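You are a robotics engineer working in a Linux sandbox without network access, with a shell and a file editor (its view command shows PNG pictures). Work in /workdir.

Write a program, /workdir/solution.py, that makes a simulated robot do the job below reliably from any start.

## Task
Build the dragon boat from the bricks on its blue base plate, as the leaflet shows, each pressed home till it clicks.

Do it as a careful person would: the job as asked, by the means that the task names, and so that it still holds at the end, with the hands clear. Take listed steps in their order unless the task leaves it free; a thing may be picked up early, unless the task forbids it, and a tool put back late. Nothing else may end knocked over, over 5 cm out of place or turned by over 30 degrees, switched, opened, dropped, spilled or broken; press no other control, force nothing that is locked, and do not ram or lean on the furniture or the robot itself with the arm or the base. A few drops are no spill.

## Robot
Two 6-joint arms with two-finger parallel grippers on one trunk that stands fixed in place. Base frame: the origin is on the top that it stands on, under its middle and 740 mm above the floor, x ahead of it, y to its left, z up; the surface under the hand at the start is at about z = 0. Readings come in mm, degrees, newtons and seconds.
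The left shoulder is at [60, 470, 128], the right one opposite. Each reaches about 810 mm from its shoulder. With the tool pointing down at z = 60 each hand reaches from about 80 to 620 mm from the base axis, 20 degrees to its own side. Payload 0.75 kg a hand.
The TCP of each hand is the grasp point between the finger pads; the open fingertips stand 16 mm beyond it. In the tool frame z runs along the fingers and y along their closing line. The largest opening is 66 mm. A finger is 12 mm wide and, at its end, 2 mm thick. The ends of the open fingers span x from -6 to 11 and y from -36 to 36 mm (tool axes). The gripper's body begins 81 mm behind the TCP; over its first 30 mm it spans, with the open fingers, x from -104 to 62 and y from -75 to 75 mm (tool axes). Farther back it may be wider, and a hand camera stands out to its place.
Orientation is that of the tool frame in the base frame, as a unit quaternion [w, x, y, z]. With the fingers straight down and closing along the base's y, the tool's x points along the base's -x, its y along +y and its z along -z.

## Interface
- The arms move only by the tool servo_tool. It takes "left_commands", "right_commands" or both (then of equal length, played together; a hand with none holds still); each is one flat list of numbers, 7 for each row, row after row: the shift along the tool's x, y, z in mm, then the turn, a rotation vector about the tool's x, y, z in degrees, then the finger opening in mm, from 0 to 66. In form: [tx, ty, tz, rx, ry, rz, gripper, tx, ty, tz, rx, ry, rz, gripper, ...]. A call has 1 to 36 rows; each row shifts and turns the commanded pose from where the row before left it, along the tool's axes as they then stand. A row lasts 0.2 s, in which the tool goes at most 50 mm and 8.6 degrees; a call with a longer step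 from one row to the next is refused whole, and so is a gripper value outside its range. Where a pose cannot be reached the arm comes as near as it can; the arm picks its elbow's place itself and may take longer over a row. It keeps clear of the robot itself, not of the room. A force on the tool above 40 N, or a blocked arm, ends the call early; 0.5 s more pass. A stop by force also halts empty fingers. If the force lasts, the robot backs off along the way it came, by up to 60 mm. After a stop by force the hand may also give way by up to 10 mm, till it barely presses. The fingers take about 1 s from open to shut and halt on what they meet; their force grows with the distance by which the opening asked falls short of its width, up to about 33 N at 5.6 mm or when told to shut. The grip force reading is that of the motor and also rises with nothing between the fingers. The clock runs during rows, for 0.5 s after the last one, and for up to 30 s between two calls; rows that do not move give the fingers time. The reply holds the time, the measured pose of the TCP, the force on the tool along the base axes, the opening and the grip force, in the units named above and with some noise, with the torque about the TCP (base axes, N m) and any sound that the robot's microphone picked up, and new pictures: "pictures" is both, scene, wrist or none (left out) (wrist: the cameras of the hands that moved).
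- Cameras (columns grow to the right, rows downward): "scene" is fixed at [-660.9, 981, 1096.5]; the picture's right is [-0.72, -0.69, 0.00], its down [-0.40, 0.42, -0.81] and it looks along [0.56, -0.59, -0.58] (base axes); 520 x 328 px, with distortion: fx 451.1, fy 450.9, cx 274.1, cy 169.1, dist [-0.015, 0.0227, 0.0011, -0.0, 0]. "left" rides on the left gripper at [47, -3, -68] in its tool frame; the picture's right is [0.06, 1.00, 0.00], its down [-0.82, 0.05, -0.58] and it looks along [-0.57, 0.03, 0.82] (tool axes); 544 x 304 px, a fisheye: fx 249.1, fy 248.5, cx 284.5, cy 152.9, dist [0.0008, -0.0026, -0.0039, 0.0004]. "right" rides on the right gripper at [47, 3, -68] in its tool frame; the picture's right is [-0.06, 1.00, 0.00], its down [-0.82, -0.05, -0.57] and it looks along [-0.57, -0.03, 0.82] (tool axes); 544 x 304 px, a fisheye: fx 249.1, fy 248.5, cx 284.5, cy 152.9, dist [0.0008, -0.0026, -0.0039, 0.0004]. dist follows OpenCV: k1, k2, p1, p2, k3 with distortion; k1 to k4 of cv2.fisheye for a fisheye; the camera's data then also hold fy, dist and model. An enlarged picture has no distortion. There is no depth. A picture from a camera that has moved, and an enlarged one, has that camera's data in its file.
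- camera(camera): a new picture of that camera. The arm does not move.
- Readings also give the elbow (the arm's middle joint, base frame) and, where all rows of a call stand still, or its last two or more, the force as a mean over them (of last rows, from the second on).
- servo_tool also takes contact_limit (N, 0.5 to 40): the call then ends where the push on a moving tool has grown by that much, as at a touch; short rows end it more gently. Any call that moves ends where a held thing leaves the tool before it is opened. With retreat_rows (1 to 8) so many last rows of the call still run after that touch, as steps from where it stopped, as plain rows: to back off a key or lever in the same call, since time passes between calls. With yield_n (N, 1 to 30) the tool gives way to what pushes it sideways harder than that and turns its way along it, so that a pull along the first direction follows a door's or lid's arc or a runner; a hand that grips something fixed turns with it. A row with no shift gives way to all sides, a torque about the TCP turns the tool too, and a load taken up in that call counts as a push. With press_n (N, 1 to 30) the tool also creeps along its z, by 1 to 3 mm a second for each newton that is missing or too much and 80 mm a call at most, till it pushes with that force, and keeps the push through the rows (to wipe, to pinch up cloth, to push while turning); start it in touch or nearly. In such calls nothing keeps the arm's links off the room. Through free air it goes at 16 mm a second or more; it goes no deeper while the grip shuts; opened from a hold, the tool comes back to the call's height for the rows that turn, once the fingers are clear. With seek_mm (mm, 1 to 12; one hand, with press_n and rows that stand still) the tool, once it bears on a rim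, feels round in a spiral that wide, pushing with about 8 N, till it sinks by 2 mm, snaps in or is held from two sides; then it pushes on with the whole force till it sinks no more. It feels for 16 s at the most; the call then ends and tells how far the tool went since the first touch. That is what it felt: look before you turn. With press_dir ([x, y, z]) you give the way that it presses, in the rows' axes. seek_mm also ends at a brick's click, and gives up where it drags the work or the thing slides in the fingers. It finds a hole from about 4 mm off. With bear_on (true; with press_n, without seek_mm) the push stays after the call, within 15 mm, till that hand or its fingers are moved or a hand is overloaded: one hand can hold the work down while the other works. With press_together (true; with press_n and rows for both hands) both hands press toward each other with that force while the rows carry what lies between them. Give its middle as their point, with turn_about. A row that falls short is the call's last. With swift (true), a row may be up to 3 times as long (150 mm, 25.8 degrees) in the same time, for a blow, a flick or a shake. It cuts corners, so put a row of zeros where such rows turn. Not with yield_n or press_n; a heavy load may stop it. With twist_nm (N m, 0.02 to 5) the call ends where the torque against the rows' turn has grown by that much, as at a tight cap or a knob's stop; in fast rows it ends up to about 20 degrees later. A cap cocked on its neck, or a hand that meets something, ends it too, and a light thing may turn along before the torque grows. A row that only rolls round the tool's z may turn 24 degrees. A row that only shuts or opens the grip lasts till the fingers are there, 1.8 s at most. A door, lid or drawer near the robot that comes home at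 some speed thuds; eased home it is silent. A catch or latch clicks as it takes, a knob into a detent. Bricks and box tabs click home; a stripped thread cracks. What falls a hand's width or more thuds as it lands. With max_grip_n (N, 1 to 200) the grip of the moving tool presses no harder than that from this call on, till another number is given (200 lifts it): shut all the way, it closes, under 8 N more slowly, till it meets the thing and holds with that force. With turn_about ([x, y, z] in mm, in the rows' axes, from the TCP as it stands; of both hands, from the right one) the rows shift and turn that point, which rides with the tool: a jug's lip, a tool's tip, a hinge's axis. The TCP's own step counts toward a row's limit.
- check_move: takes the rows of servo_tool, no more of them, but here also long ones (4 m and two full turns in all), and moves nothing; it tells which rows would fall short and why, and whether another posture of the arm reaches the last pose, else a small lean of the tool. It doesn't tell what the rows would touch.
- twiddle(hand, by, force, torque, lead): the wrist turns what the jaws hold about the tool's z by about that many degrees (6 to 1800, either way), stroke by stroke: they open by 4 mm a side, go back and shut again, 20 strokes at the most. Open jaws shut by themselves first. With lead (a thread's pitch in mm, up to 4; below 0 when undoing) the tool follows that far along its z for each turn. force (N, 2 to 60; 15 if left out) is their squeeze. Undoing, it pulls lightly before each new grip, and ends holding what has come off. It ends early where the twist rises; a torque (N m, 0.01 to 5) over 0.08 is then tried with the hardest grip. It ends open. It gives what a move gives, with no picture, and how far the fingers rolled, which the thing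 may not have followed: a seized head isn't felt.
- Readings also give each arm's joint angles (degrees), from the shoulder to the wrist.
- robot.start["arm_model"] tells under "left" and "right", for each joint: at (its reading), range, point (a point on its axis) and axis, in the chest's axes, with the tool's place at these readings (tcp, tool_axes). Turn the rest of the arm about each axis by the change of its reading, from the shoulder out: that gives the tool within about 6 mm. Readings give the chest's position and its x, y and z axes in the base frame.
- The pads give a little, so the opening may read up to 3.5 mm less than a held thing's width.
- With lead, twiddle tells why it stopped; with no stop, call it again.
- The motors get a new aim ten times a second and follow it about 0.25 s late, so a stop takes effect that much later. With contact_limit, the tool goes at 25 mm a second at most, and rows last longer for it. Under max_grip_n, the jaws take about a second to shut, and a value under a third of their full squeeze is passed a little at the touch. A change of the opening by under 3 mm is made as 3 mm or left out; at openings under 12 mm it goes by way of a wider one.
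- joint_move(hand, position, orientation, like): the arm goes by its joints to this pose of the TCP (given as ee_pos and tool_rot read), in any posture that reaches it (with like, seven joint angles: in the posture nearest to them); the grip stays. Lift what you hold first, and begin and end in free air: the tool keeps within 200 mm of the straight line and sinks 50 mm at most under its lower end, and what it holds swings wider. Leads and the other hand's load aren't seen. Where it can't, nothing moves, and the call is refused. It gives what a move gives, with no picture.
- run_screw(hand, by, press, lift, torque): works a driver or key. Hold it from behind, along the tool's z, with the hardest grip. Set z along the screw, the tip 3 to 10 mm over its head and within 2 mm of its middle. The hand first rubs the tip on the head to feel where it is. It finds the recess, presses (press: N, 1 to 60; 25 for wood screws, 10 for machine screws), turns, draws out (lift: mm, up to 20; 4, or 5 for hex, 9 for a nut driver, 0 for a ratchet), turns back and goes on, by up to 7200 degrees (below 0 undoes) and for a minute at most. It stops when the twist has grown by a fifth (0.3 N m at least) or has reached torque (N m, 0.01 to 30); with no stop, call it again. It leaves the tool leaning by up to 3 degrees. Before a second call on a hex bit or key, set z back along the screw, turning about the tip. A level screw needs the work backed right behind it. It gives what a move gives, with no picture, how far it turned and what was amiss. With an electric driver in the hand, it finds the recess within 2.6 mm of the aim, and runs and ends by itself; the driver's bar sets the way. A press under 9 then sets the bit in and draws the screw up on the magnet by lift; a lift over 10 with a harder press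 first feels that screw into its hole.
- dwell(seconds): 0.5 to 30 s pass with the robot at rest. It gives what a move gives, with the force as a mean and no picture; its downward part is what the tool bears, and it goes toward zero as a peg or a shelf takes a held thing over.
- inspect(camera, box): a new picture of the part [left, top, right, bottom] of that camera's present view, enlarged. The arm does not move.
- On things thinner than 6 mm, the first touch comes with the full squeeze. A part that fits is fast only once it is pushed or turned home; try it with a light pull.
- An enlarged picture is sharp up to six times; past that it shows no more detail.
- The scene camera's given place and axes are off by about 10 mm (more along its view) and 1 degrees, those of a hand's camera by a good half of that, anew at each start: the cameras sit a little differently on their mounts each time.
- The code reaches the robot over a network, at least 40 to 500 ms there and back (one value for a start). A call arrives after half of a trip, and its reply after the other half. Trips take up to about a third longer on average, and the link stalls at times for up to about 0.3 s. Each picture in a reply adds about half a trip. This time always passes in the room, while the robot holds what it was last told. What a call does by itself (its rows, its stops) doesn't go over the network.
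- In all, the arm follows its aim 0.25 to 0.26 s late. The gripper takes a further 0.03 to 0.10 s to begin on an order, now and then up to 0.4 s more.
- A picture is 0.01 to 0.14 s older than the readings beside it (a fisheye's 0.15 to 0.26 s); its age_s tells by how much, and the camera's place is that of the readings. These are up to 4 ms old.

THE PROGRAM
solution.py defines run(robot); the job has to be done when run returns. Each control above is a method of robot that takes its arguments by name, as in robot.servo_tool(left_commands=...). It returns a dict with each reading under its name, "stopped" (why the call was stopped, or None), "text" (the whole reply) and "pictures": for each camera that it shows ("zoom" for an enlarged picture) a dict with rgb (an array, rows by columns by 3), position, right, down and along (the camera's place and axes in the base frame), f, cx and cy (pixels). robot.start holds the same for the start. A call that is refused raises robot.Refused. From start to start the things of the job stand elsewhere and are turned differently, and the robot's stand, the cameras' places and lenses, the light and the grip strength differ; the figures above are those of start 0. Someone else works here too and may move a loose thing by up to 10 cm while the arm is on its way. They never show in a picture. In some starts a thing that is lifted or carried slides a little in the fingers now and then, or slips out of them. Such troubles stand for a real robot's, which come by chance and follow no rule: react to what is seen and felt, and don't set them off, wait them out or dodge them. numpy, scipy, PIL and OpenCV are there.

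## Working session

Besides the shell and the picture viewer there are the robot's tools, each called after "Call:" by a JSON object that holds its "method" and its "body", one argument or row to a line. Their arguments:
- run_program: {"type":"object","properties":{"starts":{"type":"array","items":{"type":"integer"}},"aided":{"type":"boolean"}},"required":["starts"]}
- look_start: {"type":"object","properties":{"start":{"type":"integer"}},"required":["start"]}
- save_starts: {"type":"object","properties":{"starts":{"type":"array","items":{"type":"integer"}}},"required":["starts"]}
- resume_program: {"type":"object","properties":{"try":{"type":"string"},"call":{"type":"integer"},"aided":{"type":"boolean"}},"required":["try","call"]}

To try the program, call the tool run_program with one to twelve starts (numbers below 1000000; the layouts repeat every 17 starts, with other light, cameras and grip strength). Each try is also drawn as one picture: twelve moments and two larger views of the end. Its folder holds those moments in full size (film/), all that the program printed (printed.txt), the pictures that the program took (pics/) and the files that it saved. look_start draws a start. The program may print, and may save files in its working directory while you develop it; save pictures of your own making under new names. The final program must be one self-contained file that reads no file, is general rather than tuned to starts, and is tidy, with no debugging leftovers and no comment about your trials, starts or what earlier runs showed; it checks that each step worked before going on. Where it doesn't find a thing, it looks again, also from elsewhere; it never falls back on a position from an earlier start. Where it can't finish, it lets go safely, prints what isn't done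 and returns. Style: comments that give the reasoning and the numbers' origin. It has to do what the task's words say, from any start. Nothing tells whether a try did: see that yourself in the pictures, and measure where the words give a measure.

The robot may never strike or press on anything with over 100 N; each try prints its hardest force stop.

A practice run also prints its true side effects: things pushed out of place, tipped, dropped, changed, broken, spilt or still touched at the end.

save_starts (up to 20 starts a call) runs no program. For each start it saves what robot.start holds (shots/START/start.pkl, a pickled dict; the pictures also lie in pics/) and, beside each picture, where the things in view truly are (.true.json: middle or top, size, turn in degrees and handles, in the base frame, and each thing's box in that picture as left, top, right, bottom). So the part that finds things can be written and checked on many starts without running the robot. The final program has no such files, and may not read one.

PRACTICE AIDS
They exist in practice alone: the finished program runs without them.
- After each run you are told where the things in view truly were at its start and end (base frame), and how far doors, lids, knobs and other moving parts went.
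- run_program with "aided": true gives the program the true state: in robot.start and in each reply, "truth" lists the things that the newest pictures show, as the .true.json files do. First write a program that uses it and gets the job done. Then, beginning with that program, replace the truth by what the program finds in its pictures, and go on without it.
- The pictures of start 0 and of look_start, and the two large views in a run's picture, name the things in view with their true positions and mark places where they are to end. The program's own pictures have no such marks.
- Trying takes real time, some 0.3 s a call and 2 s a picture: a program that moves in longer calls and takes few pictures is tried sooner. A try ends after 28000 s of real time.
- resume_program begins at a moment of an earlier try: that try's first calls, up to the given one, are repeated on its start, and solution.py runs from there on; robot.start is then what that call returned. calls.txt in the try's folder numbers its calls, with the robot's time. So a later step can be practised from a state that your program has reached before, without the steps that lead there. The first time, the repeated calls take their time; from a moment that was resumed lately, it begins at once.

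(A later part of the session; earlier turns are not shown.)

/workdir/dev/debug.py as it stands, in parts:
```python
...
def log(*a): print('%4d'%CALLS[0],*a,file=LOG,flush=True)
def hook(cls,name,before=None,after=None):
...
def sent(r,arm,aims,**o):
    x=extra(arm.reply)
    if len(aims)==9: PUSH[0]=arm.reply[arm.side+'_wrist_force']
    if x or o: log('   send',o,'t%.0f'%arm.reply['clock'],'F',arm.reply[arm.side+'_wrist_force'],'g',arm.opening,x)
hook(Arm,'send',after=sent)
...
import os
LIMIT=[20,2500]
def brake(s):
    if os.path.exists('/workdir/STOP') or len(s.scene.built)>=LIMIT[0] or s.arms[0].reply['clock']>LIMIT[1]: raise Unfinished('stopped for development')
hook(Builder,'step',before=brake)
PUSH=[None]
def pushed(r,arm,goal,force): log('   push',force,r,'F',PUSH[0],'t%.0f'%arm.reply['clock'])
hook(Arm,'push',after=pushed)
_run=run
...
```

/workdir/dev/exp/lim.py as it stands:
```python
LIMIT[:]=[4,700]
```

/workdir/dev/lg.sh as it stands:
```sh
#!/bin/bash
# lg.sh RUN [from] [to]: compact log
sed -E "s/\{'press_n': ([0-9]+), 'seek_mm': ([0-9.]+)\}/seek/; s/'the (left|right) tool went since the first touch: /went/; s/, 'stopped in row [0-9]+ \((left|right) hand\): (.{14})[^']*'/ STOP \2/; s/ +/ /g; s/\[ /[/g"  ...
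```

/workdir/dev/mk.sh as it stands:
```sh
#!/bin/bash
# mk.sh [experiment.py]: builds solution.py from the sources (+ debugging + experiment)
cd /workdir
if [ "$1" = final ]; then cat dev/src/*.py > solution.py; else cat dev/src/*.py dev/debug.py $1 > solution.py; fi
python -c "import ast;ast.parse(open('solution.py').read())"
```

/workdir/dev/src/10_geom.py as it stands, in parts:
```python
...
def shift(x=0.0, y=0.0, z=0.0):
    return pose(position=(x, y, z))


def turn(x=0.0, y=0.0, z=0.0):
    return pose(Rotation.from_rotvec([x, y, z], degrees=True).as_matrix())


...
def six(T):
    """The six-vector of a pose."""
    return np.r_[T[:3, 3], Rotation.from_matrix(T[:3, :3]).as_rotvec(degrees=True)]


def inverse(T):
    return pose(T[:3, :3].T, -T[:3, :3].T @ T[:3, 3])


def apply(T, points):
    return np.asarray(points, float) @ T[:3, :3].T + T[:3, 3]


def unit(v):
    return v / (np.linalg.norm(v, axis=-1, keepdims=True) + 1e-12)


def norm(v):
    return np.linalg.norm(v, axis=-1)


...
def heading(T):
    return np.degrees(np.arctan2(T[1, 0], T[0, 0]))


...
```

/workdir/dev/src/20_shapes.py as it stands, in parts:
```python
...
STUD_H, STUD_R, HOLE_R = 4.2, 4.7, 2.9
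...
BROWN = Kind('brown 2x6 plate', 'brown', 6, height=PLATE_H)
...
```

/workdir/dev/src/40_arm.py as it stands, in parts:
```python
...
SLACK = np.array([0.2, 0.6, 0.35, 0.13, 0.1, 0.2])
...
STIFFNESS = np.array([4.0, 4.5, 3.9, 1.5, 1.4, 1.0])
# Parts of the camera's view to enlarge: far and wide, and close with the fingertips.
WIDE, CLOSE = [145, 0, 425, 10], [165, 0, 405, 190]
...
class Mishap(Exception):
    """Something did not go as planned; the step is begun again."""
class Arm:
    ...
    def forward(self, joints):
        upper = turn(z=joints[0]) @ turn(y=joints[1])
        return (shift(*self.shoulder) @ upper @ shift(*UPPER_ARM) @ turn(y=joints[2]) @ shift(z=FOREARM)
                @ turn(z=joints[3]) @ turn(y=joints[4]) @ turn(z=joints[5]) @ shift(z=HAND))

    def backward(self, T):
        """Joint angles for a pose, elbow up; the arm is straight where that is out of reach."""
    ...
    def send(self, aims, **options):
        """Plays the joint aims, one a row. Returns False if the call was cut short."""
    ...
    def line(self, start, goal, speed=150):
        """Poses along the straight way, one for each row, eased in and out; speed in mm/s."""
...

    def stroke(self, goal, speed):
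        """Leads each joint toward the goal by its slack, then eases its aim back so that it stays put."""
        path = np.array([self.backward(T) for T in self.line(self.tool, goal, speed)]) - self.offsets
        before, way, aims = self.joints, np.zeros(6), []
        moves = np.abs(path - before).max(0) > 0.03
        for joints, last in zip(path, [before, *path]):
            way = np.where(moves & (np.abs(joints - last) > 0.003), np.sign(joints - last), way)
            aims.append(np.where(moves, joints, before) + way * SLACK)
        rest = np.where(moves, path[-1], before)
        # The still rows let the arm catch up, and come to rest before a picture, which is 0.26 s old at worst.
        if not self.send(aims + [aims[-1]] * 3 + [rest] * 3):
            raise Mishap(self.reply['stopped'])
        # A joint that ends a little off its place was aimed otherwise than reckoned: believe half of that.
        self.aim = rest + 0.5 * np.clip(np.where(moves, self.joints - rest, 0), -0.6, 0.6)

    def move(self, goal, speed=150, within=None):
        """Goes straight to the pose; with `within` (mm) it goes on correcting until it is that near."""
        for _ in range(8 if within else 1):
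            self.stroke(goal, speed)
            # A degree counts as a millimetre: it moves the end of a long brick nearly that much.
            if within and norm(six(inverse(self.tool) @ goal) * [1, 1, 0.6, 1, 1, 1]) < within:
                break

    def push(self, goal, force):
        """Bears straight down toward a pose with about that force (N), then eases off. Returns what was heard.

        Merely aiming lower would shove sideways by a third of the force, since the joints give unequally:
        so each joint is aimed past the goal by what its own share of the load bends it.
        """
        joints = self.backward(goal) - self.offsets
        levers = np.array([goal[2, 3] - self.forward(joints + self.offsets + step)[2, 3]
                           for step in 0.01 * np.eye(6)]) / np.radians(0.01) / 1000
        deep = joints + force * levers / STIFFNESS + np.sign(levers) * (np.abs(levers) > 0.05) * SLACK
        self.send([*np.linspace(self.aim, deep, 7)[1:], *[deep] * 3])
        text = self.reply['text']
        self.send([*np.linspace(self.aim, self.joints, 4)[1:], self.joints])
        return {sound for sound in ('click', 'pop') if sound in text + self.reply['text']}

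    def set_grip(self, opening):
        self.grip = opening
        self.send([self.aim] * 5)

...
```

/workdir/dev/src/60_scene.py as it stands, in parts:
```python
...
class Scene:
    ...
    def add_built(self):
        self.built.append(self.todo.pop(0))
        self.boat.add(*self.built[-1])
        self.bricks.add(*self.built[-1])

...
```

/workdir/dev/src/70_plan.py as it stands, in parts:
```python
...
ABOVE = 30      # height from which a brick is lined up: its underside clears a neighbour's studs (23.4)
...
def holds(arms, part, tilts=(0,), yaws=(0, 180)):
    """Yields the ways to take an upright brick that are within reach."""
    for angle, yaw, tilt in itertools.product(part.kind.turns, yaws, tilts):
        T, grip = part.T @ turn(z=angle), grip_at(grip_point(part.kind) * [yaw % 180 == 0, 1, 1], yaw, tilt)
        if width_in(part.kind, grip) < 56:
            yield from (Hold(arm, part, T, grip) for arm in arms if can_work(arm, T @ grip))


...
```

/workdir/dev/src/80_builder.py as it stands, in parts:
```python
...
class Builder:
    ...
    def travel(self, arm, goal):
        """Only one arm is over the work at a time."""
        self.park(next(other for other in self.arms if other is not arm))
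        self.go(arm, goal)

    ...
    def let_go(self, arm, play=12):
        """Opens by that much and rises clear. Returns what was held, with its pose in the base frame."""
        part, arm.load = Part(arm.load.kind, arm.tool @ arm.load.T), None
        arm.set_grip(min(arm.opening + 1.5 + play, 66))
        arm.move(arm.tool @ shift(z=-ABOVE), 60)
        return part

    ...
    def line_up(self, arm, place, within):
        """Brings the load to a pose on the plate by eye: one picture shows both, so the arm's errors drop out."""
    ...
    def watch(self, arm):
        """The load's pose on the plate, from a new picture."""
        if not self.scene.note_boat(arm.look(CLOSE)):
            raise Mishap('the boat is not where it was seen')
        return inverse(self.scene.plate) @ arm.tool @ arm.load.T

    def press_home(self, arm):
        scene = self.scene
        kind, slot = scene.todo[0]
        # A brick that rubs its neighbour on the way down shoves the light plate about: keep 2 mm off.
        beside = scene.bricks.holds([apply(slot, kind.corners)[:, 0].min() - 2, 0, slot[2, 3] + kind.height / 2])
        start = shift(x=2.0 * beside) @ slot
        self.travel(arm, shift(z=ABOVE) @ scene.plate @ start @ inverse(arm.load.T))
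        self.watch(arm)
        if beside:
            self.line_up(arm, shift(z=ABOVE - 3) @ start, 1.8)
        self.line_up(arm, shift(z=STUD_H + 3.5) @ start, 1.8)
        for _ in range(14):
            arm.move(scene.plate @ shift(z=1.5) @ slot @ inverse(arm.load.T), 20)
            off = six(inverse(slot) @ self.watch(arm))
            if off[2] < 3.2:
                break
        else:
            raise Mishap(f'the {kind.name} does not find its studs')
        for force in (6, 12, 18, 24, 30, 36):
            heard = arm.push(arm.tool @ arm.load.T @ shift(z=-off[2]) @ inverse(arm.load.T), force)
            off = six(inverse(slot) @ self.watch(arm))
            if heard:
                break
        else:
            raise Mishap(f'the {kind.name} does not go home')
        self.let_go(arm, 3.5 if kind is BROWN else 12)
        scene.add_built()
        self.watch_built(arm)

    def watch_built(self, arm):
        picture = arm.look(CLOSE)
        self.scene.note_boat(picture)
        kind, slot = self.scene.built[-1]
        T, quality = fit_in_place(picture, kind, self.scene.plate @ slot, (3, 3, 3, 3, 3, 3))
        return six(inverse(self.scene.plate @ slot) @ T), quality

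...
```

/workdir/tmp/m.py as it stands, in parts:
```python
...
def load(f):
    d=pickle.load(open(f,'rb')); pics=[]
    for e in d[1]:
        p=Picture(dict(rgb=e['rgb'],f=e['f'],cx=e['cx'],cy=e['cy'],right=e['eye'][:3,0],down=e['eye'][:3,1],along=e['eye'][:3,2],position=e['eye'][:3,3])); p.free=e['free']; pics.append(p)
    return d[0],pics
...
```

```bash
cd /workdir; dev/lg.sh 019_start5 | cut -c1-170 | sed -n '4,200p'; echo; dev/lg.sh 019_start0 | cut -c1-170 | sed -n '4,45p'
```

```text
 85 take left red 2x4 brick [199.5 187.5 8.6 2.2 2.4 90.7] grip [0. 0. 7. 0. -0. 180.]
 100 held [-1.1 0.1 -0.2 -0.2 -0. ] q 0.89 g 30.5
 100 press left red 2x4 brick
 103 rel [-0.4 -0.5 28. -0.3 -0.1 -0.4] hand [-1.2 0.1 -0.4 -0.4 0. ] q 0.91 0.98 plate [212.3 11.9 9.2 -90.5]
 105 rel [-0.3 0.6 6.9 -0. -0. 0.2] hand [-1.2 0.1 -0.4 -0.4 0. ] q 0.94 0.95 plate [212.4 11.4 9.4 -90.5]
 107 rel [-0.2 -0. 3.4 -0.1 0. -0. ] hand [-1.2 0.1 -0.4 -0.4 0. ] q 0.94 0.93 plate [211.9 12.1 9.4 -90.4]
 109 rel [-0.2 -0. 3. 0.2 -0.2 -0.1] hand [-1.2 0.1 -0.4 -0.4 0. ] q 0.96 0.93 plate [212.3 11.9 9.2 -90.5]
 111 push 6 set() F [0.1, -1.8, 17.1] t272
 112 rel [-0.2 -0. 2.8 0.3 -0.4 -0. ] hand [-1.2 0.1 -0.4 -0.4 0. ] q 0.96 0.93 plate [212.2 11.5 9.2 -90.5]
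 114 push 12 set() F [-0.8, 1.8, 18.8] t276
 115 rel [-0.2 -0. 2.1 0.5 -0.8 -0.1] hand [-1.2 0.1 -0.4 -0.4 0. ] q 0.96 0.95 plate [212.4 11.4 9.3 -90.4]
 117 push 18 set() F [-0.3, 1.0, 21.7] t281
 118 rel [-0.2 -0. 0.6 0.7 -0.9 -0. ] hand [-1.2 0.1 -0.4 -0.3 0.1] q 0.96 0.93 plate [212.2 11.5 9.3 -90.4]
 120 push 24 set() F [1.8, -2.1, 27.6] t285
 121 rel [-0.2 0. 0.5 0.7 -0.7 -0. ] hand [-1.1 0.1 -0.5 0.1 0.1] q 0.96 0.94 plate [212.2 11.4 9.1 -90.4]
 122 send {} t288 F [0.1, -1.4, 32.7] g 30.5 ['heard: click']
 123 push 30 {'click'} F [0.1, -1.4, 32.7] t289
 124 rel [-0.3 0.1 -0.1 0.7 0.4 -0. ] hand [-1. 0.1 -0.7 1.3 0.4] q 0.94 0.94 plate [212.1 11.4 9.2 -90.4]
 127 BUILT 1 [-0.1 0. 0.1 0.2 0.1 0. ] 0.94
 127 take right red 2x2 brick [302.1 -113. 6.8 -0.1 0.4 60.8] grip [0. 0. 7. 0. -0. 0.]
 151 held [0.3 -0.2 0. -0.3 0.1] q 0.86 g 30.5
 151 press right red 2x2 brick
 156 rel [4.8 -0.9 29.5 0.2 -0.3 0. ] hand [0.4 -0.2 0. -0.4 0.1] q 0.82 0.92 plate [212.3 12.5 9.4 -90.4]
 161 rel [2.7 -1.4 28.1 -0.2 -0.1 -0.1] hand [0.4 -0.1 0. -0.4 0.2] q 0.85 0.92 plate [212.3 12.4 9.5 -90.4]
 164 rel [3.4 -1. 7.3 0. -0. 0.1] hand [0.6 -0.2 -0.2 -0.2 0.1] q 0.82 0.94 plate [212.3 12.4 9.4 -90.4]
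 166 rel [0.3 -0. 3. -0.1 0.1 -0.2] hand [0.6 -0.2 -0.2 -0.1 0.1] q 0.83 0.94 plate [211.4 12.3 9.4 -90.5]
 168 push 6 set() F [-0.1, -1.0, 11.2] t375
 169 rel [0.2 -0. 1. 0.1 0.7 -0.2] hand [0.6 -0.2 -0.2 0.1 0.1] q 0.79 0.93 plate [211.9 13.3 9.3 -90.5]
 171 push 12 set() F [-0.9, -2.1, 17.2] t379
 172 rel [-0.2 -0. 0.3 0.1 1.3 -0.2] hand [1. -0.2 -0.5 0.5 0.1] q 0.77 0.93 plate [211.9 14.1 9.7 -90.4]
 174 push 18 set() F [1.5, 3.5, 22.7] t383
 175 rel [0.3 0. -0.2 0.1 0.7 -0.2] hand [0.6 -0.2 -0.1 -0.1 0.1] q 0.80 0.94 plate [212. 14.2 9.7 -90.4]
 176 send {} t386 F [0.3, 0.4, 29.8] g 30.5 ['heard: click']
 177 push 24 {'click'} F [0.3, 0.4, 29.8] t388
 178 rel [0.2 0.1 -0.4 0. 0.2 -0.2] hand [0.6 -0.2 -0.3 -0.7 0.3] q 0.81 0.94 plate [212. 14.1 9.3 -90.5]
 181 BUILT 2 [-0.1 0.1 -0. 0.2 0.2 0. ] 0.83
 181 take left red 2x4 brick [294.5 229.2 8.5 -0.1 1.2 -160.8] grip [0. 0. 7. 0. -0. 180.]
 196 held [-0.8 0.1 0.8 -0.5 0.1] q 0.91 g 30.5
 196 press left red 2x4 brick
 200 rel [-2.5 -0.4 28.3 -0.1 0.7 -0. ] hand [-0.9 0.1 0.7 -0.6 0.3] q 0.94 0.93 plate [212.7 13.1 9.4 -90.5]
 206 rel [2. -0.3 26.8 -0.1 -0.1 0.1] hand [-0.9 0.1 0.7 -0.7 0.3] q 0.94 0.95 plate [212.4 13.5 9.4 -90.5]
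 212 rel [0.9 -0.7 5.9 -0.2 0.3 -0.1] hand [-0.9 0.1 0.7 -0.7 0.3] q 0.95 0.97 plate [212.3 13.2 9.3 -90.5]
 214 rel [-0.2 0. 3.3 0.2 -0.1 0.1] hand [-0.9 0.1 0.7 -0.6 0.3] q 0.96 0.97 plate [212.5 13.1 9.4 -90.5]
 216 rel [-0.2 -0. 3.3 0.2 -0.1 0. ] hand [-0.9 0.1 0.7 -0.6 0.3] q 0.95 0.97 plate [212.5 13. 9.4 -90.5]
 218 rel [-0.2 -0. 3.3 0.1 0. 0. ] hand [-0.9 0.1 0.7 -0.6 0.3] q 0.96 0.96 plate [212.4 13.2 9.4 -90.5]
 220 rel [-0.2 -0. 3.1 0. -0.1 -0.1] hand [-0.9 0.1 0.7 -0.6 0.3] q 0.96 0.97 plate [212.4 13.2 9.4 -90.5]
 222 push 6 set() F [1.4, -4.6, 14.2] t466
 223 rel [-0.2 0. 2.8 0.1 -0.5 -0. ] hand [-0.9 0.1 0.7 -0.6 0.3] q 0.95 0.97 plate [212.3 13.2 9.3 -90.5]
 225 push 12 set() F [0.4, -3.0, 18.5] t471
 226 rel [-0.2 0. 2.4 0.2 -1. -0. ] hand [-0.9 0.1 0.7 -0.5 0.2] q 0.95 0.97 plate [212.3 13.3 9.4 -90.5]
 228 push 18 set() F [-0.9, -0.1, 20.6] t475
 229 rel [-0.2 -0. 1.1 0.2 -1.2 -0. ] hand [-0.9 0.1 0.7 -0.5 0.3] q 0.96 0.97 plate [212.2 13.2 9.3 -90.5]
 231 push 24 set() F [0.8, -4.5, 27.1] t479
 232 rel [-0.2 -0. 0.7 0.2 -1.1 -0. ] hand [-0.9 0.1 0.6 -0.2 0.3] q 0.96 0.97 plate [212.1 13.4 9.6 -90.5]
 233 send {} t482 F [1.9, -8.8, 33.6] g 30.5 ['heard: click']
 234 push 30 {'click'} F [1.9, -8.8, 33.6] t484
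 235 rel [-0.2 0. -0.1 0.1 0.2 0. ] hand [-0.7 0.1 0.4 1.5 0.5] q 0.95 0.97 plate [212.2 13.5 9.4 -90.5]
 238 BUILT 3 [-0.1 -0. -0.1 -0.1 0. 0. ] 0.95
 238 take left yellow 2x4 brick [312.7 -52.7 7.8 -0.6 0.7 163.2] grip [0. 0. 7. 0. -0. 180.]
 260 held [0.4 0.1 -0. -0.1 0.1] q 0.84 g 30.5
 260 press left yellow 2x4 brick
 262 rel [-0.9 -0.4 30.9 0.3 -0.4 -0.3] hand [0.4 0. -0.1 -0.3 0. ] q 0.89 0.95 plate [211.4 13.5 9.5 -90.5]
 266 rel [-2.1 -0.2 8. -0.1 0.1 0.1] hand [0.4 0. -0.1 -0.3 0. ] q 0.87 0.91 plate [211.5 13.2 9.2 -90.5]
 269 rel [-0.1 0.5 6.9 0.1 -0.2 0.1] hand [0.4 0. -0.1 -0.3 -0. ] q 0.88 0.94 plate [211.8 13.2 9.4 -90.5]
 271 rel [-0.2 -0.1 3.3 0.3 -0. -0.1] hand [0.4 0. -0.1 -0.3 -0. ] q 0.89 0.93 plate [211.8 14. 9.2 -90.5]
 273 rel [-0.2 -0.1 3.3 0.2 -0.1 -0.1] hand [0.4 0. -0.1 -0.3 -0. ] q 0.88 0.94 plate [211.8 14.1 9.2 -90.5]
 275 rel [-0.2 -0.1 3.2 0.2 -0.1 -0.1] hand [0.4 0. -0.1 -0.3 -0. ] q 0.89 0.95 plate [211.8 14.1 9.1 -90.5]
 277 rel [-0.2 -0.1 3.1 -0.1 0. -0.1] hand [0.4 0. -0.1 -0.3 -0. ] q 0.88 0.94 plate [211.6 14. 9.2 -90.5]
 279 push 6 set() F [-0.6, 3.8, 13.2] t563
 280 rel [-0.2 -0.1 0.8 -0. -0.1 -0.1] hand [0.4 0. -0.1 -0.3 0. ] q 0.88 0.93 plate [211.8 14.2 9.4 -90.6]
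 281 send {} t566 F [-0.8, 2.4, 17.8] g 30.5 ['heard: click']
 282 push 12 {'click'} F [-0.8, 2.4, 17.8] t568
 283 rel [-0.2 0. -0.1 0.1 -0.1 -0.1] hand [0.4 0. -0.1 -0.3 0. ] q 0.89 0.95 plate [211.7 14.1 9. -90.5]
 286 BUILT 4 [-0.1 -0. -0.1 0. 0.1 -0.1] 0.91
 288 cpu 17

 81 take left red 2x4 brick [234.8 162.5 9.4 0.9 0.7 67.3] grip [0. 0. 7. 0. -0. 180.]
 96 held [-0.1 0.2 -0.2 0.2 0.1] q 0.93 g 30.4
 96 press left red 2x4 brick
 99 rel [-0.7 1.9 28.2 -0.2 -0.1 -0.3] hand [-0.3 0.2 -0.5 -0.1 0.3] q 0.91 0.97 plate [228.3 -3.5 9.4 -90. ]
 103 rel [-0.3 0.3 8.1 -0.2 0.2 -0.2] hand [-0.3 0.2 -0.5 -0.1 0.4] q 0.94 0.95 plate [227.9 -3.5 9.6 -90. ]
 105 rel [2.1 1. 4.5 0.4 -0.3 -0. ] hand [-0.2 0.2 -0.5 0.1 0.3] q 0.95 0.95 plate [228. -3.6 9.5 -90. ]
 107 rel [2.5 0.9 4.2 0.1 -0. -0.2] hand [-0.2 0.2 -0.5 0.8 0.3] q 0.94 0.94 plate [228.1 -3.7 9.3 -90. ]
 109 rel [1.4 0.9 4.5 0.4 -0.6 -0.2] hand [-0.2 0.2 -0.5 0.8 0.3] q 0.96 0.94 plate [228.1 -3.6 9.6 -90. ]
 111 rel [1.4 0.9 4.4 0.2 -0.4 -0.1] hand [-0.2 0.2 -0.5 0.9 0.3] q 0.95 0.94 plate [228.1 -3.3 9.4 -90. ]
 113 rel [1.4 1. 4.1 0.2 0.2 -0. ] hand [-0.1 0.2 -0.6 1.6 0.3] q 0.95 0.94 plate [228.3 -3.4 9.5 -90. ]
 115 rel [1.5 0.9 4.4 0.3 -0.3 -0.1] hand [-0.1 0.2 -0.6 1.7 0.4] q 0.95 0.94 plate [228.3 -3.5 9.5 -90. ]
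 117 rel [1.5 1. 4.1 0.2 0.2 -0.1] hand [-0.1 0.2 -0.6 2.3 0.3] q 0.95 0.94 plate [228.3 -3.6 9.5 -90. ]
 119 rel [1.5 0.9 4.5 0.4 -0.4 -0.2] hand [-0. 0.2 -0.6 2.5 0.4] q 0.96 0.94 plate [228.3 -3.5 9.7 -90. ]
 121 rel [1.4 1.1 4.1 0.1 0.2 0.2] hand [0. 0.2 -0.7 3.4 0.4] q 0.96 0.95 plate [228.2 -3.7 9.6 -90. ]
 123 rel [1.5 0.8 4.5 0.2 -0.5 -0.4] hand [0.1 0.2 -0.7 3.5 0.5] q 0.95 0.94 plate [228.3 -3.3 9.6 -90. ]
 125 rel [1.5 0.8 4.2 0.2 0.3 -0.2] hand [0.1 0.2 -0.8 4.3 0.5] q 0.96 0.94 plate [228.3 -3.3 9.6 -90. ]
 127 rel [1.4 0.7 4.6 0.3 -0.5 -0.1] hand [0.1 0.2 -0.8 4.5 0.5] q 0.95 0.94 plate [228.4 -3.4 9.7 -90. ]
 129 rel [1.3 0.7 4.1 -0. 0.3 0.4] hand [0.2 0.2 -0.9 5.2 0.6] q 0.95 0.94 plate [228.3 -3.4 9.4 -90. ]
 131 rel [1.3 0.7 4.2 0.2 0.3 0.4] hand [0.2 0.2 -0.9 5.7 0.6] q 0.95 0.95 plate [228.1 -3.5 9.6 -90. ]
 131 !! press_home the red 2x4 brick does not find its studs
 137 find_boat [224.2 9. 9.5 0.1 -0.2 -90.6]
 137 press left red 2x4 brick
 141 rel [0.2 1.4 32.6 -0. -0.9 -0.5] hand [0.2 0.3 -0.8 5.7 0.6] q 0.92 0.97 plate [223.4 8.3 9.5 -90.2]
 144 rel [0.2 -0.1 8.3 0.1 -0. -0.2] hand [0.2 0.3 -0.9 5.7 0.6] q 0.95 0.94 plate [223.7 8.4 9.4 -90.2]
 146 rel [1.6 0.5 4.6 0.2 -0.4 0.2] hand [0.2 0.3 -0.9 5.7 0.6] q 0.96 0.94 plate [223.6 8.2 9.5 -90.2]
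 148 rel [2. 0.1 4.6 0.2 -0.5 -0.2] hand [0.2 0.2 -0.9 5.8 0.5] q 0.96 0.95 plate [223.6 8.5 9.6 -90.2]
 150 rel [2.1 0.3 4.6 0.2 -0.5 -0. ] hand [0.2 0.2 -0.9 5.8 0.5] q 0.96 0.95 plate [223.5 8.2 9.5 -90.2]
 152 rel [2.1 0.3 4.4 0.2 -0.2 -0. ] hand [0.2 0.2 -0.9 5.9 0.5] q 0.96 0.95 plate [223.7 8. 9.6 -90.2]
 154 rel [2.2 0.4 4.2 0.2 0.4 0.1] hand [0.2 0.2 -1. 6.8 0.4] q 0.95 0.96 plate [223.6 8.3 9.8 -90.2]
 156 rel [2.3 0.2 4.7 0.2 -0.7 -0.3] hand [0.3 0.2 -0.9 6.9 0.4] q 0.95 0.97 plate [223.7 8. 9.5 -90.2]
 158 rel [2.2 0.3 4.4 0.2 -0.1 -0.1] hand [0.3 0.2 -0.9 7.4 0.4] q 0.95 0.97 plate [223.7 8.1 9.6 -90.2]
 160 rel [2.3 0.3 4.4 0.3 -0. -0. ] hand [0.3 0.2 -1. 7.7 0.4] q 0.96 0.97 plate [223.7 8.1 9.7 -90.2]
 162 rel [2.3 0.3 4.6 0.3 -0.5 -0. ] hand [0.3 0.2 -1. 7.8 0.4] q 0.95 0.97 plate [223.8 8.4 9.4 -90.2]
 164 rel [2.3 0.3 4.6 0.1 -0.5 -0.1] hand [0.3 0.2 -1. 8. 0.4] q 0.94 0.97 plate [223.8 8.5 9.6 -90.1]
 166 rel [2.2 0.3 4.4 0.2 -0.2 -0. ] hand [0.3 0.2 -1. 8.5 0.4] q 0.95 0.97 plate [223.5 8.4 9.8 -90.2]
 168 rel [2.3 0.3 4.1 0.2 0.3 -0.2] hand [0.4 0.2 -0.9 9.5 0.3] q 0.94 0.97 plate [223.9 8.5 9.6 -90.1]
 170 rel [2.3 0.3 4.7 0.6 -0.7 -0.3] hand [0.4 0.2 -0.9 9.6 0.3] q 0.95 0.97 plate [223.8 8.3 9.6 -90.1]
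 172 rel [2.2 0.3 4.2 0.2 0.2 -0.2] hand [0.4 0.3 -0.9 10.3 0.3] q 0.95 0.98 plate [223.8 8.5 9.8 -90.1]
 172 !! press_home the red 2x4 brick does not find its studs
 178 find_boat [218.4 21.3 9.8 0.1 -0.4 -91.2]
 178 put_down left red 2x4 brick
 185 take left red 2x4 brick [318.6 195.6 10. 0.1 -0.1 88.4] grip [0. 0. 7. 0. -0. 180.]
```

```bash
cd /workdir && dev/lg.sh 019_start0 186 | cut -c1-150 | awk 'NR<6 || /!!|send|find|press|take|push/ || NR%3==0' | tail -32; echo; dev/lg.sh 019_start2 | cut -c1-150 | sed -n '4,50p'; echo; dev/lg.sh 019_start3 | cut -c1-150 | awk 'NR<12 || /!!|send|find|press|take|push|put/ || NR%4==0'
```

```text
 196 held [-0.1 0.2 1.2 0.1 -0.2] q 0.86 g 30.4
 196 press left red 2x4 brick
 200 rel [-0.7 3.4 28.9 0.3 -0.6 -0.5] hand [-0.2 0.2 1. -0.1 -0.2] q 0.91 0.97 plate [218.1 21. 9.4 -90.9]
 203 rel [0.3 -0.4 8.8 0.1 0. -0.2] hand [-0.2 0.2 1. -0.1 -0.2] q 0.95 0.94 plate [218. 20.8 9.4 -90.9]
 205 rel [3. 0.7 4.6 0.3 -0.6 -0.1] hand [-0.2 0.2 1. -0.1 -0.2] q 0.95 0.94 plate [218. 20.8 9.5 -90.9]
 207 rel [3. 0.8 4.5 0.2 -0.5 -0. ] hand [-0.2 0.2 1. -0. -0.2] q 0.95 0.94 plate [218. 20.8 9.5 -90.9]
 213 rel [2.2 0.6 4.6 0.4 -0.8 -0.1] hand [-0.1 0.2 0.9 0.7 -0.2] q 0.96 0.95 plate [218.1 20.9 9.6 -90.9]
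 219 rel [1.7 0.6 4. 0.2 0.4 -0.1] hand [-0. 0.2 0.8 2.3 0.1] q 0.95 0.95 plate [218.3 21.1 9.8 -90.9]
 225 rel [1.5 0.6 4.5 0.2 -0.4 0. ] hand [0. 0.2 0.7 3.3 0.2] q 0.95 0.95 plate [218.3 21.1 9.6 -90.9]
 231 rel [1.5 0.5 4.1 0.2 0.5 -0.1] hand [0.2 0.2 0.6 5.5 0.4] q 0.95 0.95 plate [218.3 21.2 9.7 -90.9]
 231 !! press_home the red 2x4 brick does not find its studs
 237 find_boat [213.7 35.1 9.3 0.1 -0.1 -91.7]
 237 press left red 2x4 brick
 245 rel [1.4 1.6 4.6 0.1 -0.5 -0.2] hand [0.2 0.2 0.6 5.6 0.4] q 0.95 0.94 plate [213.9 34.5 9.3 -91.4]
 251 rel [1.8 1.6 4.6 0.3 -0.4 -0.1] hand [0.2 0.2 0.5 6.3 0.4] q 0.95 0.94 plate [213.8 34.7 9.7 -91.4]
 257 rel [1.9 1.6 4.3 0.3 0.2 -0.2] hand [0.4 0.2 0.4 8.1 0.5] q 0.94 0.95 plate [213.8 34.8 9.5 -91.4]
 263 rel [1.9 1.5 4.4 0.3 0. -0.2] hand [0.5 0.2 0.3 9.4 0.6] q 0.94 0.96 plate [213.9 34.7 9.5 -91.4]
 269 rel [1.8 1.6 4.2 0.2 0.2 0.2] hand [0.6 0.3 0.2 11.1 0.7] q 0.93 0.98 plate [214. 34.6 9.7 -91.3]
 271 !! press_home the red 2x4 brick does not find its studs
 290 send {} t618 F [13.8, -13.3, 6.5] g 30.4 ['the left upper arm leant on something, up to 23 N']
 291 send {} t620 F [16.7, -13.6, 4.2] g 30.4 ['the left upper arm leant on something, up to 24 N']
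 293 send {} t625 F [-1.1, 0.1, -2.4] g 30.4 ['the left upper arm leant on something, up to 23 N']
 321 !! find_boat the base plate is not to be found

 96 take left red 2x4 brick [346.5 340.1 9.2 -0.9 0.4 170.8] grip [0. 0. 7. 0. -0. 180.]
 110 held [-0.2 0.3 0.3 -0. -0. ] q 0.91 g 30.4
 110 press left red 2x4 brick
 113 rel [-2.5 2.2 28.9 0.2 0.7 -0.3] hand [-0.2 0.2 0.3 -0.2 0. ] q 0.93 0.98 plate [222.9 -0.8 9.3 -89.1]
 119 rel [0.7 -0. 7.7 0.1 -0.1 -0. ] hand [-0.2 0.3 0.3 -0.2 0.1] q 0.96 0.95 plate [222.8 -1. 9.6 -89.1]
 121 rel [0.9 0.4 4.2 0.1 -0.2 0. ] hand [-0.2 0.3 0.3 -0.2 0.1] q 0.96 0.93 plate [223. -0.9 9.5 -89.1]
 123 rel [1. 0.5 4.3 0.1 -0.2 0. ] hand [-0.2 0.3 0.3 -0.2 0.1] q 0.96 0.95 plate [223. -0.8 9.6 -89.1]
 125 rel [1.1 0.7 4. 0.1 0.3 0. ] hand [-0.2 0.3 0.3 0.3 0.2] q 0.95 0.95 plate [223. -0.9 9.5 -89.1]
 127 rel [1.6 0.9 4.4 0.1 -0.5 0.1] hand [-0.2 0.3 0.3 0.4 0.2] q 0.96 0.94 plate [222.8 -0.8 9.7 -89.2]
 129 rel [1.7 0.9 4.2 0. -0.1 0.2] hand [-0.2 0.3 0.2 0.8 0.2] q 0.96 0.94 plate [222.8 -0.8 9.6 -89.2]
 131 rel [1. 0.6 4.5 0.3 -0.6 -0. ] hand [-0.2 0.3 0.2 0.9 0.3] q 0.96 0.95 plate [222.9 -0.9 9.5 -89.1]
 133 rel [1.1 0.5 3.9 0.1 0.4 -0.1] hand [-0.1 0.3 0.2 1.5 0.3] q 0.95 0.93 plate [223. -0.9 9.4 -89.1]
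 135 rel [1.1 0.5 4. -0. 0.3 -0.2] hand [-0. 0.3 0.1 2.1 0.3] q 0.96 0.95 plate [223.1 -0.9 9.4 -89.1]
 137 rel [1.2 0.5 4. 0.1 0.3 -0. ] hand [0. 0.3 0.1 2.8 0.5] q 0.96 0.94 plate [223. -0.8 9.6 -89.1]
 139 rel [1.2 0.5 4. 0.1 0.4 0. ] hand [0.1 0.3 -0. 4. 0.5] q 0.94 0.95 plate [223.2 -0.9 9.5 -89.1]
 141 rel [1.2 0.4 4.1 0.4 0.5 -0.1] hand [0.2 0.3 -0.1 5. 0.5] q 0.94 0.96 plate [223.1 -1. 9.5 -89.1]
 143 rel [1.2 0.4 4. 0.1 0.5 -0. ] hand [0.3 0.3 -0.2 5.9 0.5] q 0.94 0.96 plate [223.1 -1. 9.5 -89.1]
 145 rel [1.3 0.4 4.1 -0. 0.4 -0.1] hand [0.4 0.3 -0.3 6.6 0.5] q 0.94 0.96 plate [223.2 -1.1 9.4 -89.1]
 147 rel [1.3 0.4 4. 0.2 0.4 -0. ] hand [0.5 0.3 -0.3 7.2 0.5] q 0.94 0.96 plate [223.4 -0.9 9.3 -89.1]
 147 !! press_home the red 2x4 brick does not find its studs
 153 find_boat [219.2 8.2 9.4 0.4 -0.5 -89.3]
 153 press left red 2x4 brick
 157 rel [-2.1 0.5 31.3 0. 0. -0.2] hand [0.5 0.3 -0.2 7.3 0.4] q 0.93 0.97 plate [219.9 8.4 9.5 -89.1]
 161 rel [-0. 0.4 8.2 -0. -0.1 -0. ] hand [0.4 0.3 -0.2 7.3 0.4] q 0.95 0.95 plate [219.9 8.1 9.4 -89.1]
 163 rel [1.9 1.5 4.4 0.2 -0.4 0. ] hand [0.4 0.3 -0.2 7.3 0.4] q 0.94 0.96 plate [219.7 8. 9.3 -89.1]
 165 rel [2. 1.4 4.5 0.3 -0.3 -0.2] hand [0.4 0.3 -0.3 7.4 0.4] q 0.94 0.96 plate [219.7 8.1 9.4 -89.1]
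 167 rel [2. 1.5 4.4 0.3 -0.3 0. ] hand [0.4 0.3 -0.3 7.4 0.4] q 0.95 0.96 plate [219.7 8. 9.3 -89.1]
 169 rel [2.2 1.5 4.2 0.3 0.2 -0.1] hand [0.5 0.3 -0.3 8.1 0.4] q 0.95 0.96 plate [219.9 8. 9.5 -89.1]
 171 rel [2.2 1.5 4.4 0.1 -0.4 -0.2] hand [0.5 0.3 -0.3 8.2 0.4] q 0.95 0.96 plate [219.9 8.1 9.4 -89.1]
 173 rel [2.2 1.6 4.2 0.1 0.2 -0. ] hand [0.6 0.3 -0.4 9. 0.5] q 0.93 0.96 plate [219.6 7.9 9.4 -89.1]
 175 rel [2.2 1.6 4.2 0.2 0.1 0.1] hand [0.7 0.3 -0.4 9.8 0.5] q 0.93 0.96 plate [219.8 8.1 9.5 -89.1]
 177 rel [2.1 1.4 4.6 0.5 -0.6 -0. ] hand [0.7 0.3 -0.4 9.9 0.5] q 0.94 0.96 plate [219.6 8. 9.7 -89.1]
 179 rel [2. 1.5 4.2 0.3 0.1 0.1] hand [0.7 0.3 -0.4 10.7 0.5] q 0.94 0.96 plate [219.6 8. 9.4 -89.1]
 181 rel [2.1 1.5 4.2 0.2 -0.1 0.2] hand [0.7 0.3 -0.5 11.3 0.6] q 0.96 0.96 plate [219.9 8.1 9.5 -89.1]
 183 rel [1.8 1.3 4.2 0.3 -0.1 0.2] hand [0.8 0.3 -0.5 11.6 0.5] q 0.96 0.97 plate [219.6 8.2 9.4 -89.1]
 185 rel [1.8 0.9 4.1 0.1 0.1 -0.3] hand [0.8 0.3 -0.5 12. 0.5] q 0.96 0.97 plate [219.7 7.9 9.3 -89.1]
 187 rel [1.7 0.9 4.2 0.3 -0.1 -0.2] hand [0.8 0.3 -0.6 12.4 0.4] q 0.96 0.97 plate [219.7 8.2 9.3 -89.1]
 189 rel [1.6 1. 4.2 0.1 0.1 -0. ] hand [0.9 0.3 -0.6 12.6 0.4] q 0.96 0.97 plate [219.6 8.3 9.2 -89.1]
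 189 !! press_home the red 2x4 brick does not find its studs
 210 send {} t422 F [12.9, -5.6, 5.3] g 30.4 ['the left upper arm leant on something, up to 16 N']
 211 send {} t424 F [17.4, -7.2, 6.6] g 30.4 ['the left upper arm leant on something, up to 19 N']
 213 send {} t429 F [-2.7, 0.4, -2.2] g 30.4 ['the left upper arm leant on something, up to 19 N', 'heard: thud']
 237 !! find_boat the base plate is not to be found
 238 cpu 24

 14 find_boat [193.1 -4.9 8.9 -2.6 1.5 -88.1]
 56 calibrated [202.9 -4. 8.8 0.1 0. -89.3] [array([-1.2, 0.3, -0.4, 2.8, 0.1, 0.5]), array([0.6, -0.1, 0.1, 0. , -1.1, 0.9])]
 82 survey 20 missing []
 82 take left red 2x4 brick [300.2 362.8 9.1 -0.4 -0.3 144.8] grip [0. 0. 7. 0. -0. 180.]
 96 held [0.2 0. 0.1 0.2 0.2] q 0.91 g 30.4
 96 press left red 2x4 brick
 100 rel [-0.5 2.2 27.1 0.1 0.2 -0. ] hand [0.1 -0. 0.1 -0. 0.3] q 0.92 0.98 plate [203. -4.1 8.9 -89.2]
 102 rel [1.3 0. 8. -0.2 0. 0.2] hand [0.1 0. 0.1 -0.1 0.3] q 0.93 0.97 plate [203.3 -4. 8.9 -89.2]
 104 rel [1.6 0.7 4.2 0.1 -0. -0.2] hand [0.1 -0. 0.1 0.3 0.3] q 0.93 0.96 plate [203.1 -3.9 8.8 -89.2]
 106 rel [1.6 0.7 4.3 0.2 -0.4 -0.2] hand [0.1 -0. 0.1 0.3 0.3] q 0.93 0.96 plate [203.2 -4.2 8.9 -89.2]
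 108 rel [1. 0.6 4.2 0.2 -0.2 -0. ] hand [0.1 -0. 0.1 0.3 0.3] q 0.93 0.96 plate [203.1 -4.1 8.9 -89.2]
 110 rel [1. 0.6 4.2 0.1 -0. 0. ] hand [0.2 -0. 0. 0.5 0.3] q 0.93 0.96 plate [203.1 -4.1 8.8 -89.2]
 118 rel [1.2 0.6 4.2 0.1 -0.1 0.1] hand [0.3 -0. -0. 2. 0.3] q 0.92 0.96 plate [203.1 -4.3 8.8 -89.2]
 126 rel [1.2 0.5 4. 0.1 0.3 0.1] hand [0.5 -0. -0.3 5.2 0.4] q 0.95 0.98 plate [203. -4.5 8.6 -89.2]
 130 !! press_home the red 2x4 brick does not find its studs
 136 find_boat [199.2 7.1 8.7 -0. -0.1 -89.1]
 136 press left red 2x4 brick
 146 rel [0.7 0.2 4.2 0.1 -0.2 -0.2] hand [0.6 -0. -0.4 6.4 0.4] q 0.96 0.98 plate [199.3 7. 9. -89. ]
 154 rel [1.5 0.3 4.3 0.2 -0.3 -0.1] hand [0.7 0. -0.4 7.5 0.4] q 0.95 0.98 plate [199.4 7.1 8.9 -89. ]
 162 rel [1.6 0.5 4.4 0. -0.6 0.3] hand [0.8 0. -0.6 9.3 0.4] q 0.94 0.99 plate [199.5 6.9 8.8 -89. ]
 170 rel [1.1 0.5 4. 0. 0.1 0.1] hand [0.9 -0. -0.7 11.3 0.3] q 0.94 0.98 plate [199.7 6.9 9. -89. ]
 172 !! press_home the red 2x4 brick does not find its studs
 191 find_boat [199.8 290.1 37.5 22.7 -12.5 -53.3]
 191 put_down left red 2x4 brick
 236 find_boat [185.2 -1.3 18.4 10.6 -10. -90.6]
 236 carry_plate [185.2 -1.3 18.4 10.6 -10. -90.6] [185. 0. 9. 0. 0. -90.]
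 266 find_boat [186.2 3. 18.3 6.5 -1.5 -90.1]
 296 send {} t694 F [0.6, -0.8, -2.9] g 29.9 ['stopped in row 7 (left hand): the held thing left the tool; the commanded pose is now the measured one'
 296 !! carry_plate stopped in row 7 (left hand): the held thing left the tool; the commanded pose is now the measured one
 300 find_boat [192.6 8.3 20.5 11.4 -11. -88. ]
```

```bash
cd /workdir
python - <<'E'
p='dev/src/40_arm.py'; s=open(p).read()
a=s.index('    def stroke(self'); b=s.index('    def move(self')
s=s[:a]+'''    def lead(self, goal, speed):
        """Aims that lead each joint toward the goal by its slack, and the aims at which it would stay there."""
        path = np.array([self.backward(T) for T in self.line(self.tool, goal, speed)]) - self.offsets
        before, way, aims = self.joints, np.zeros(6), []
        moves = np.abs(path - before).max(0) > 0.03
        for joints, last in zip(path, [before, *path]):
            way = np.where(moves & (np.abs(joints - last) > 0.003), np.sign(joints - last), way)
            aims.append(np.where(moves, joints, before) + way * SLACK)
        return aims, np.where(moves, path[-1], before)

    def play(self, aims):
        if not self.send(aims):
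            raise Mishap(self.reply['stopped'])

    def stroke(self, goal, speed):
        """One straight move through free air."""
        before = self.joints
        aims, rest = self.lead(goal, speed)
        # The still rows let the arm catch up, and come to rest before a picture, which is 0.26 s old at worst.
        self.play(aims + [aims[-1]] * 3 + [rest] * 3)
        # A joint that ends a little off its place was aimed otherwise than reckoned: believe half of that.
        self.aim = rest + 0.5 * np.clip(self.joints - rest, -0.6, 0.6) * (rest != before)

'''+s[b:]
a=s.index('    def push(self'); b=s.index('    def set_grip(self')
s=s[:a]+'''    def gearing(self):
        """How the load shifts (mm) and turns (degrees) along the base's axes with a degree of each joint."""
        point, undo = (self.tool @ self.load.T)[:3, 3], inverse(self.tool)
        steps = [self.forward(self.joints + self.offsets + step) @ undo for step in 0.01 * np.eye(6)]
        return np.array([np.r_[apply(step, point) - point, six(step)[3:]] for step in steps]).T / 0.01

    def bend(self, force):
        """How far each joint's aim must be past its place for the load to bear straight down with that force.

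        Merely aiming lower would also shove sideways, by a third of the force, as the joints give unequally.
        """
        return -force * np.degrees(self.gearing()[2]) / 1000 / STIFFNESS

    def touch_down(self, goal):
        """Sets the load down at a pose and leaves it bearing lightly."""
        aims, _ = self.lead(goal @ inverse(self.load.T), 15)
        self.play(aims + [aims[-1] + self.bend(TOUCH)] * 4)

    def rub(self, way, yaw):
        """Slides a load that bears lightly by a level shift and turn. Only the wrist moves: it has the
        least friction, and the push stays as it is."""
        change = np.r_[0, 0, 0, np.linalg.solve(self.gearing()[[0, 1, 5], 3:], [way[0], way[1], yaw])]
        start = np.r_[self.aim[:3], self.joints[3:]] + np.sign(change) * SLACK
        self.play([*np.linspace(start, start + change, 5), *[start + change] * 2])

    def push(self, goal, force):
        """Presses the load straight down to a pose with about that force (N). Returns what was heard."""
        deep = self.backward(goal @ inverse(self.load.T)) - self.offsets + self.bend(force)
        deep[1] += SLACK[1]     # going down is nearly all the shoulder's work
        self.send([*np.linspace(self.aim, deep, 6)[1:], *[deep] * 3])
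        return {sound for sound in ('click', 'pop') if sound in self.reply['text']}

    def ease(self):
        """Takes the push off without moving."""
        self.send([*np.linspace(self.aim, self.joints, 4)[1:], self.joints])

'''+s[b:]
s=s.replace('''# Parts of the camera's view''','''TOUCH = 3.0     # N; enough to drop a brick onto its studs, and little enough to slide it there
# Parts of the camera's view''')
open(p,'w').write(s)

p='dev/src/80_builder.py'; s=open(p).read()
a=s.index('    def press_home'); b=s.index('    def watch_built')
s=s[:a]+'''    def find_studs(self, arm, slot):
        """Sets the load on the studs and slides it till it drops onto them. Returns whether it has."""
        arm.touch_down(self.scene.plate @ shift(z=STUD_H) @ slot)
        for attempt in range(5):
            off = self.watch(arm) @ inverse(slot)
            way = apply(off, slot[:3, 3]) - slot[:3, 3]
            # The studs' rounded tops let it drop by 0.9 mm when it is within about 0.7 mm of its place.
            if way[2] < STUD_H - 0.45 and norm(way[:2]) < 0.7:
                return True
            if norm(way[:2]) > 4 or attempt == 4:
                break
            if way[2] > STUD_H + 0.5 or norm(way[:2]) < 0.3:
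                arm.touch_down(self.scene.plate @ shift(z=STUD_H - 0.9) @ slot)
            else:
                # Friction on the studs holds it back by up to a millimetre, and going too far does no harm.
                arm.rub(-self.scene.plate[:3, :2] @ (way[:2] + 1.3 * unit(way[:2])), -heading(off))
        arm.ease()
        return False

    def press_home(self, arm):
        scene = self.scene
        kind, slot = scene.todo[0]
        # A brick that rubs its neighbour on the way down shoves the light plate about: keep 2 mm off.
        beside = scene.bricks.holds([apply(slot, kind.corners)[:, 0].min() - 2, 0, slot[2, 3] + kind.height / 2])
        start = shift(x=2.0 * beside) @ slot
        self.travel(arm, shift(z=ABOVE) @ scene.plate @ start @ inverse(arm.load.T))
        self.watch(arm)
        if beside:
            self.line_up(arm, shift(z=ABOVE - 3) @ start, 1.8)
        for _ in range(4):
            self.line_up(arm, shift(z=STUD_H + 3) @ start, 1.8)
            if self.find_studs(arm, slot):
                break
        else:
            raise Mishap(f'the {kind.name} does not find its studs')
        for force in (12, 18, 24, 29, 33):
            heard = arm.push(scene.plate @ slot, force)
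            off = six(inverse(slot) @ self.watch(arm))
            if heard:
                break
        arm.ease()
        if not heard:
            raise Mishap(f'the {kind.name} does not go home')
        self.watch(arm)
        self.let_go(arm, 3.5 if kind is BROWN else 12)
        scene.add_built()
        self.watch_built(arm)

'''+s[b:]
open(p,'w').write(s)

p='dev/debug.py'; s=open(p).read()
s=s.replace("""PUSH=[None]
def pushed(r,arm,goal,force): log('   push',force,r,'F',PUSH[0],'t%.0f'%arm.reply['clock'])
""","""def pushed(r,arm,goal,force): log('   push',force,r or '','F',arm.reply[arm.side+'_wrist_force'],'dq',np.round(10*(arm.joints+arm.offsets-arm.backward(goal@inverse(arm.load.T)))).astype(int),'t%.0f'%arm.reply['clock'])
hook(Arm,'rub',before=lambda a,w,y:log('   rub',w[:2],'%.1f'%y))
hook(Arm,'touch_down',after=lambda r,a,g:log('   touch','F',a.reply[a.side+'_wrist_force']))
""").replace("    if len(aims)==9: PUSH[0]=arm.reply[arm.side+'_wrist_force']\n","")
s=s.replace("if x or o:","if (x and x!=['heard: click']) or o:")
s=s.replace("def brake(s):","NM=[0]\nhook(Builder,'recover',before=lambda s:NM.__setitem__(0,NM[0]+1))\ndef brake(s):").replace("if os.path.exists('/workdir/STOP') or","if os.path.exists('/workdir/STOP') or NM[0]>LIMIT[2] or").replace("LIMIT=[20,2500]","LIMIT=[20,2500,5]")
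open(p,'w').write(s)
E
echo "LIMIT[:]=[20,2300,2]" > dev/exp/lim.py; dev/mk.sh dev/exp/lim.py
```

```text
(no output)
```

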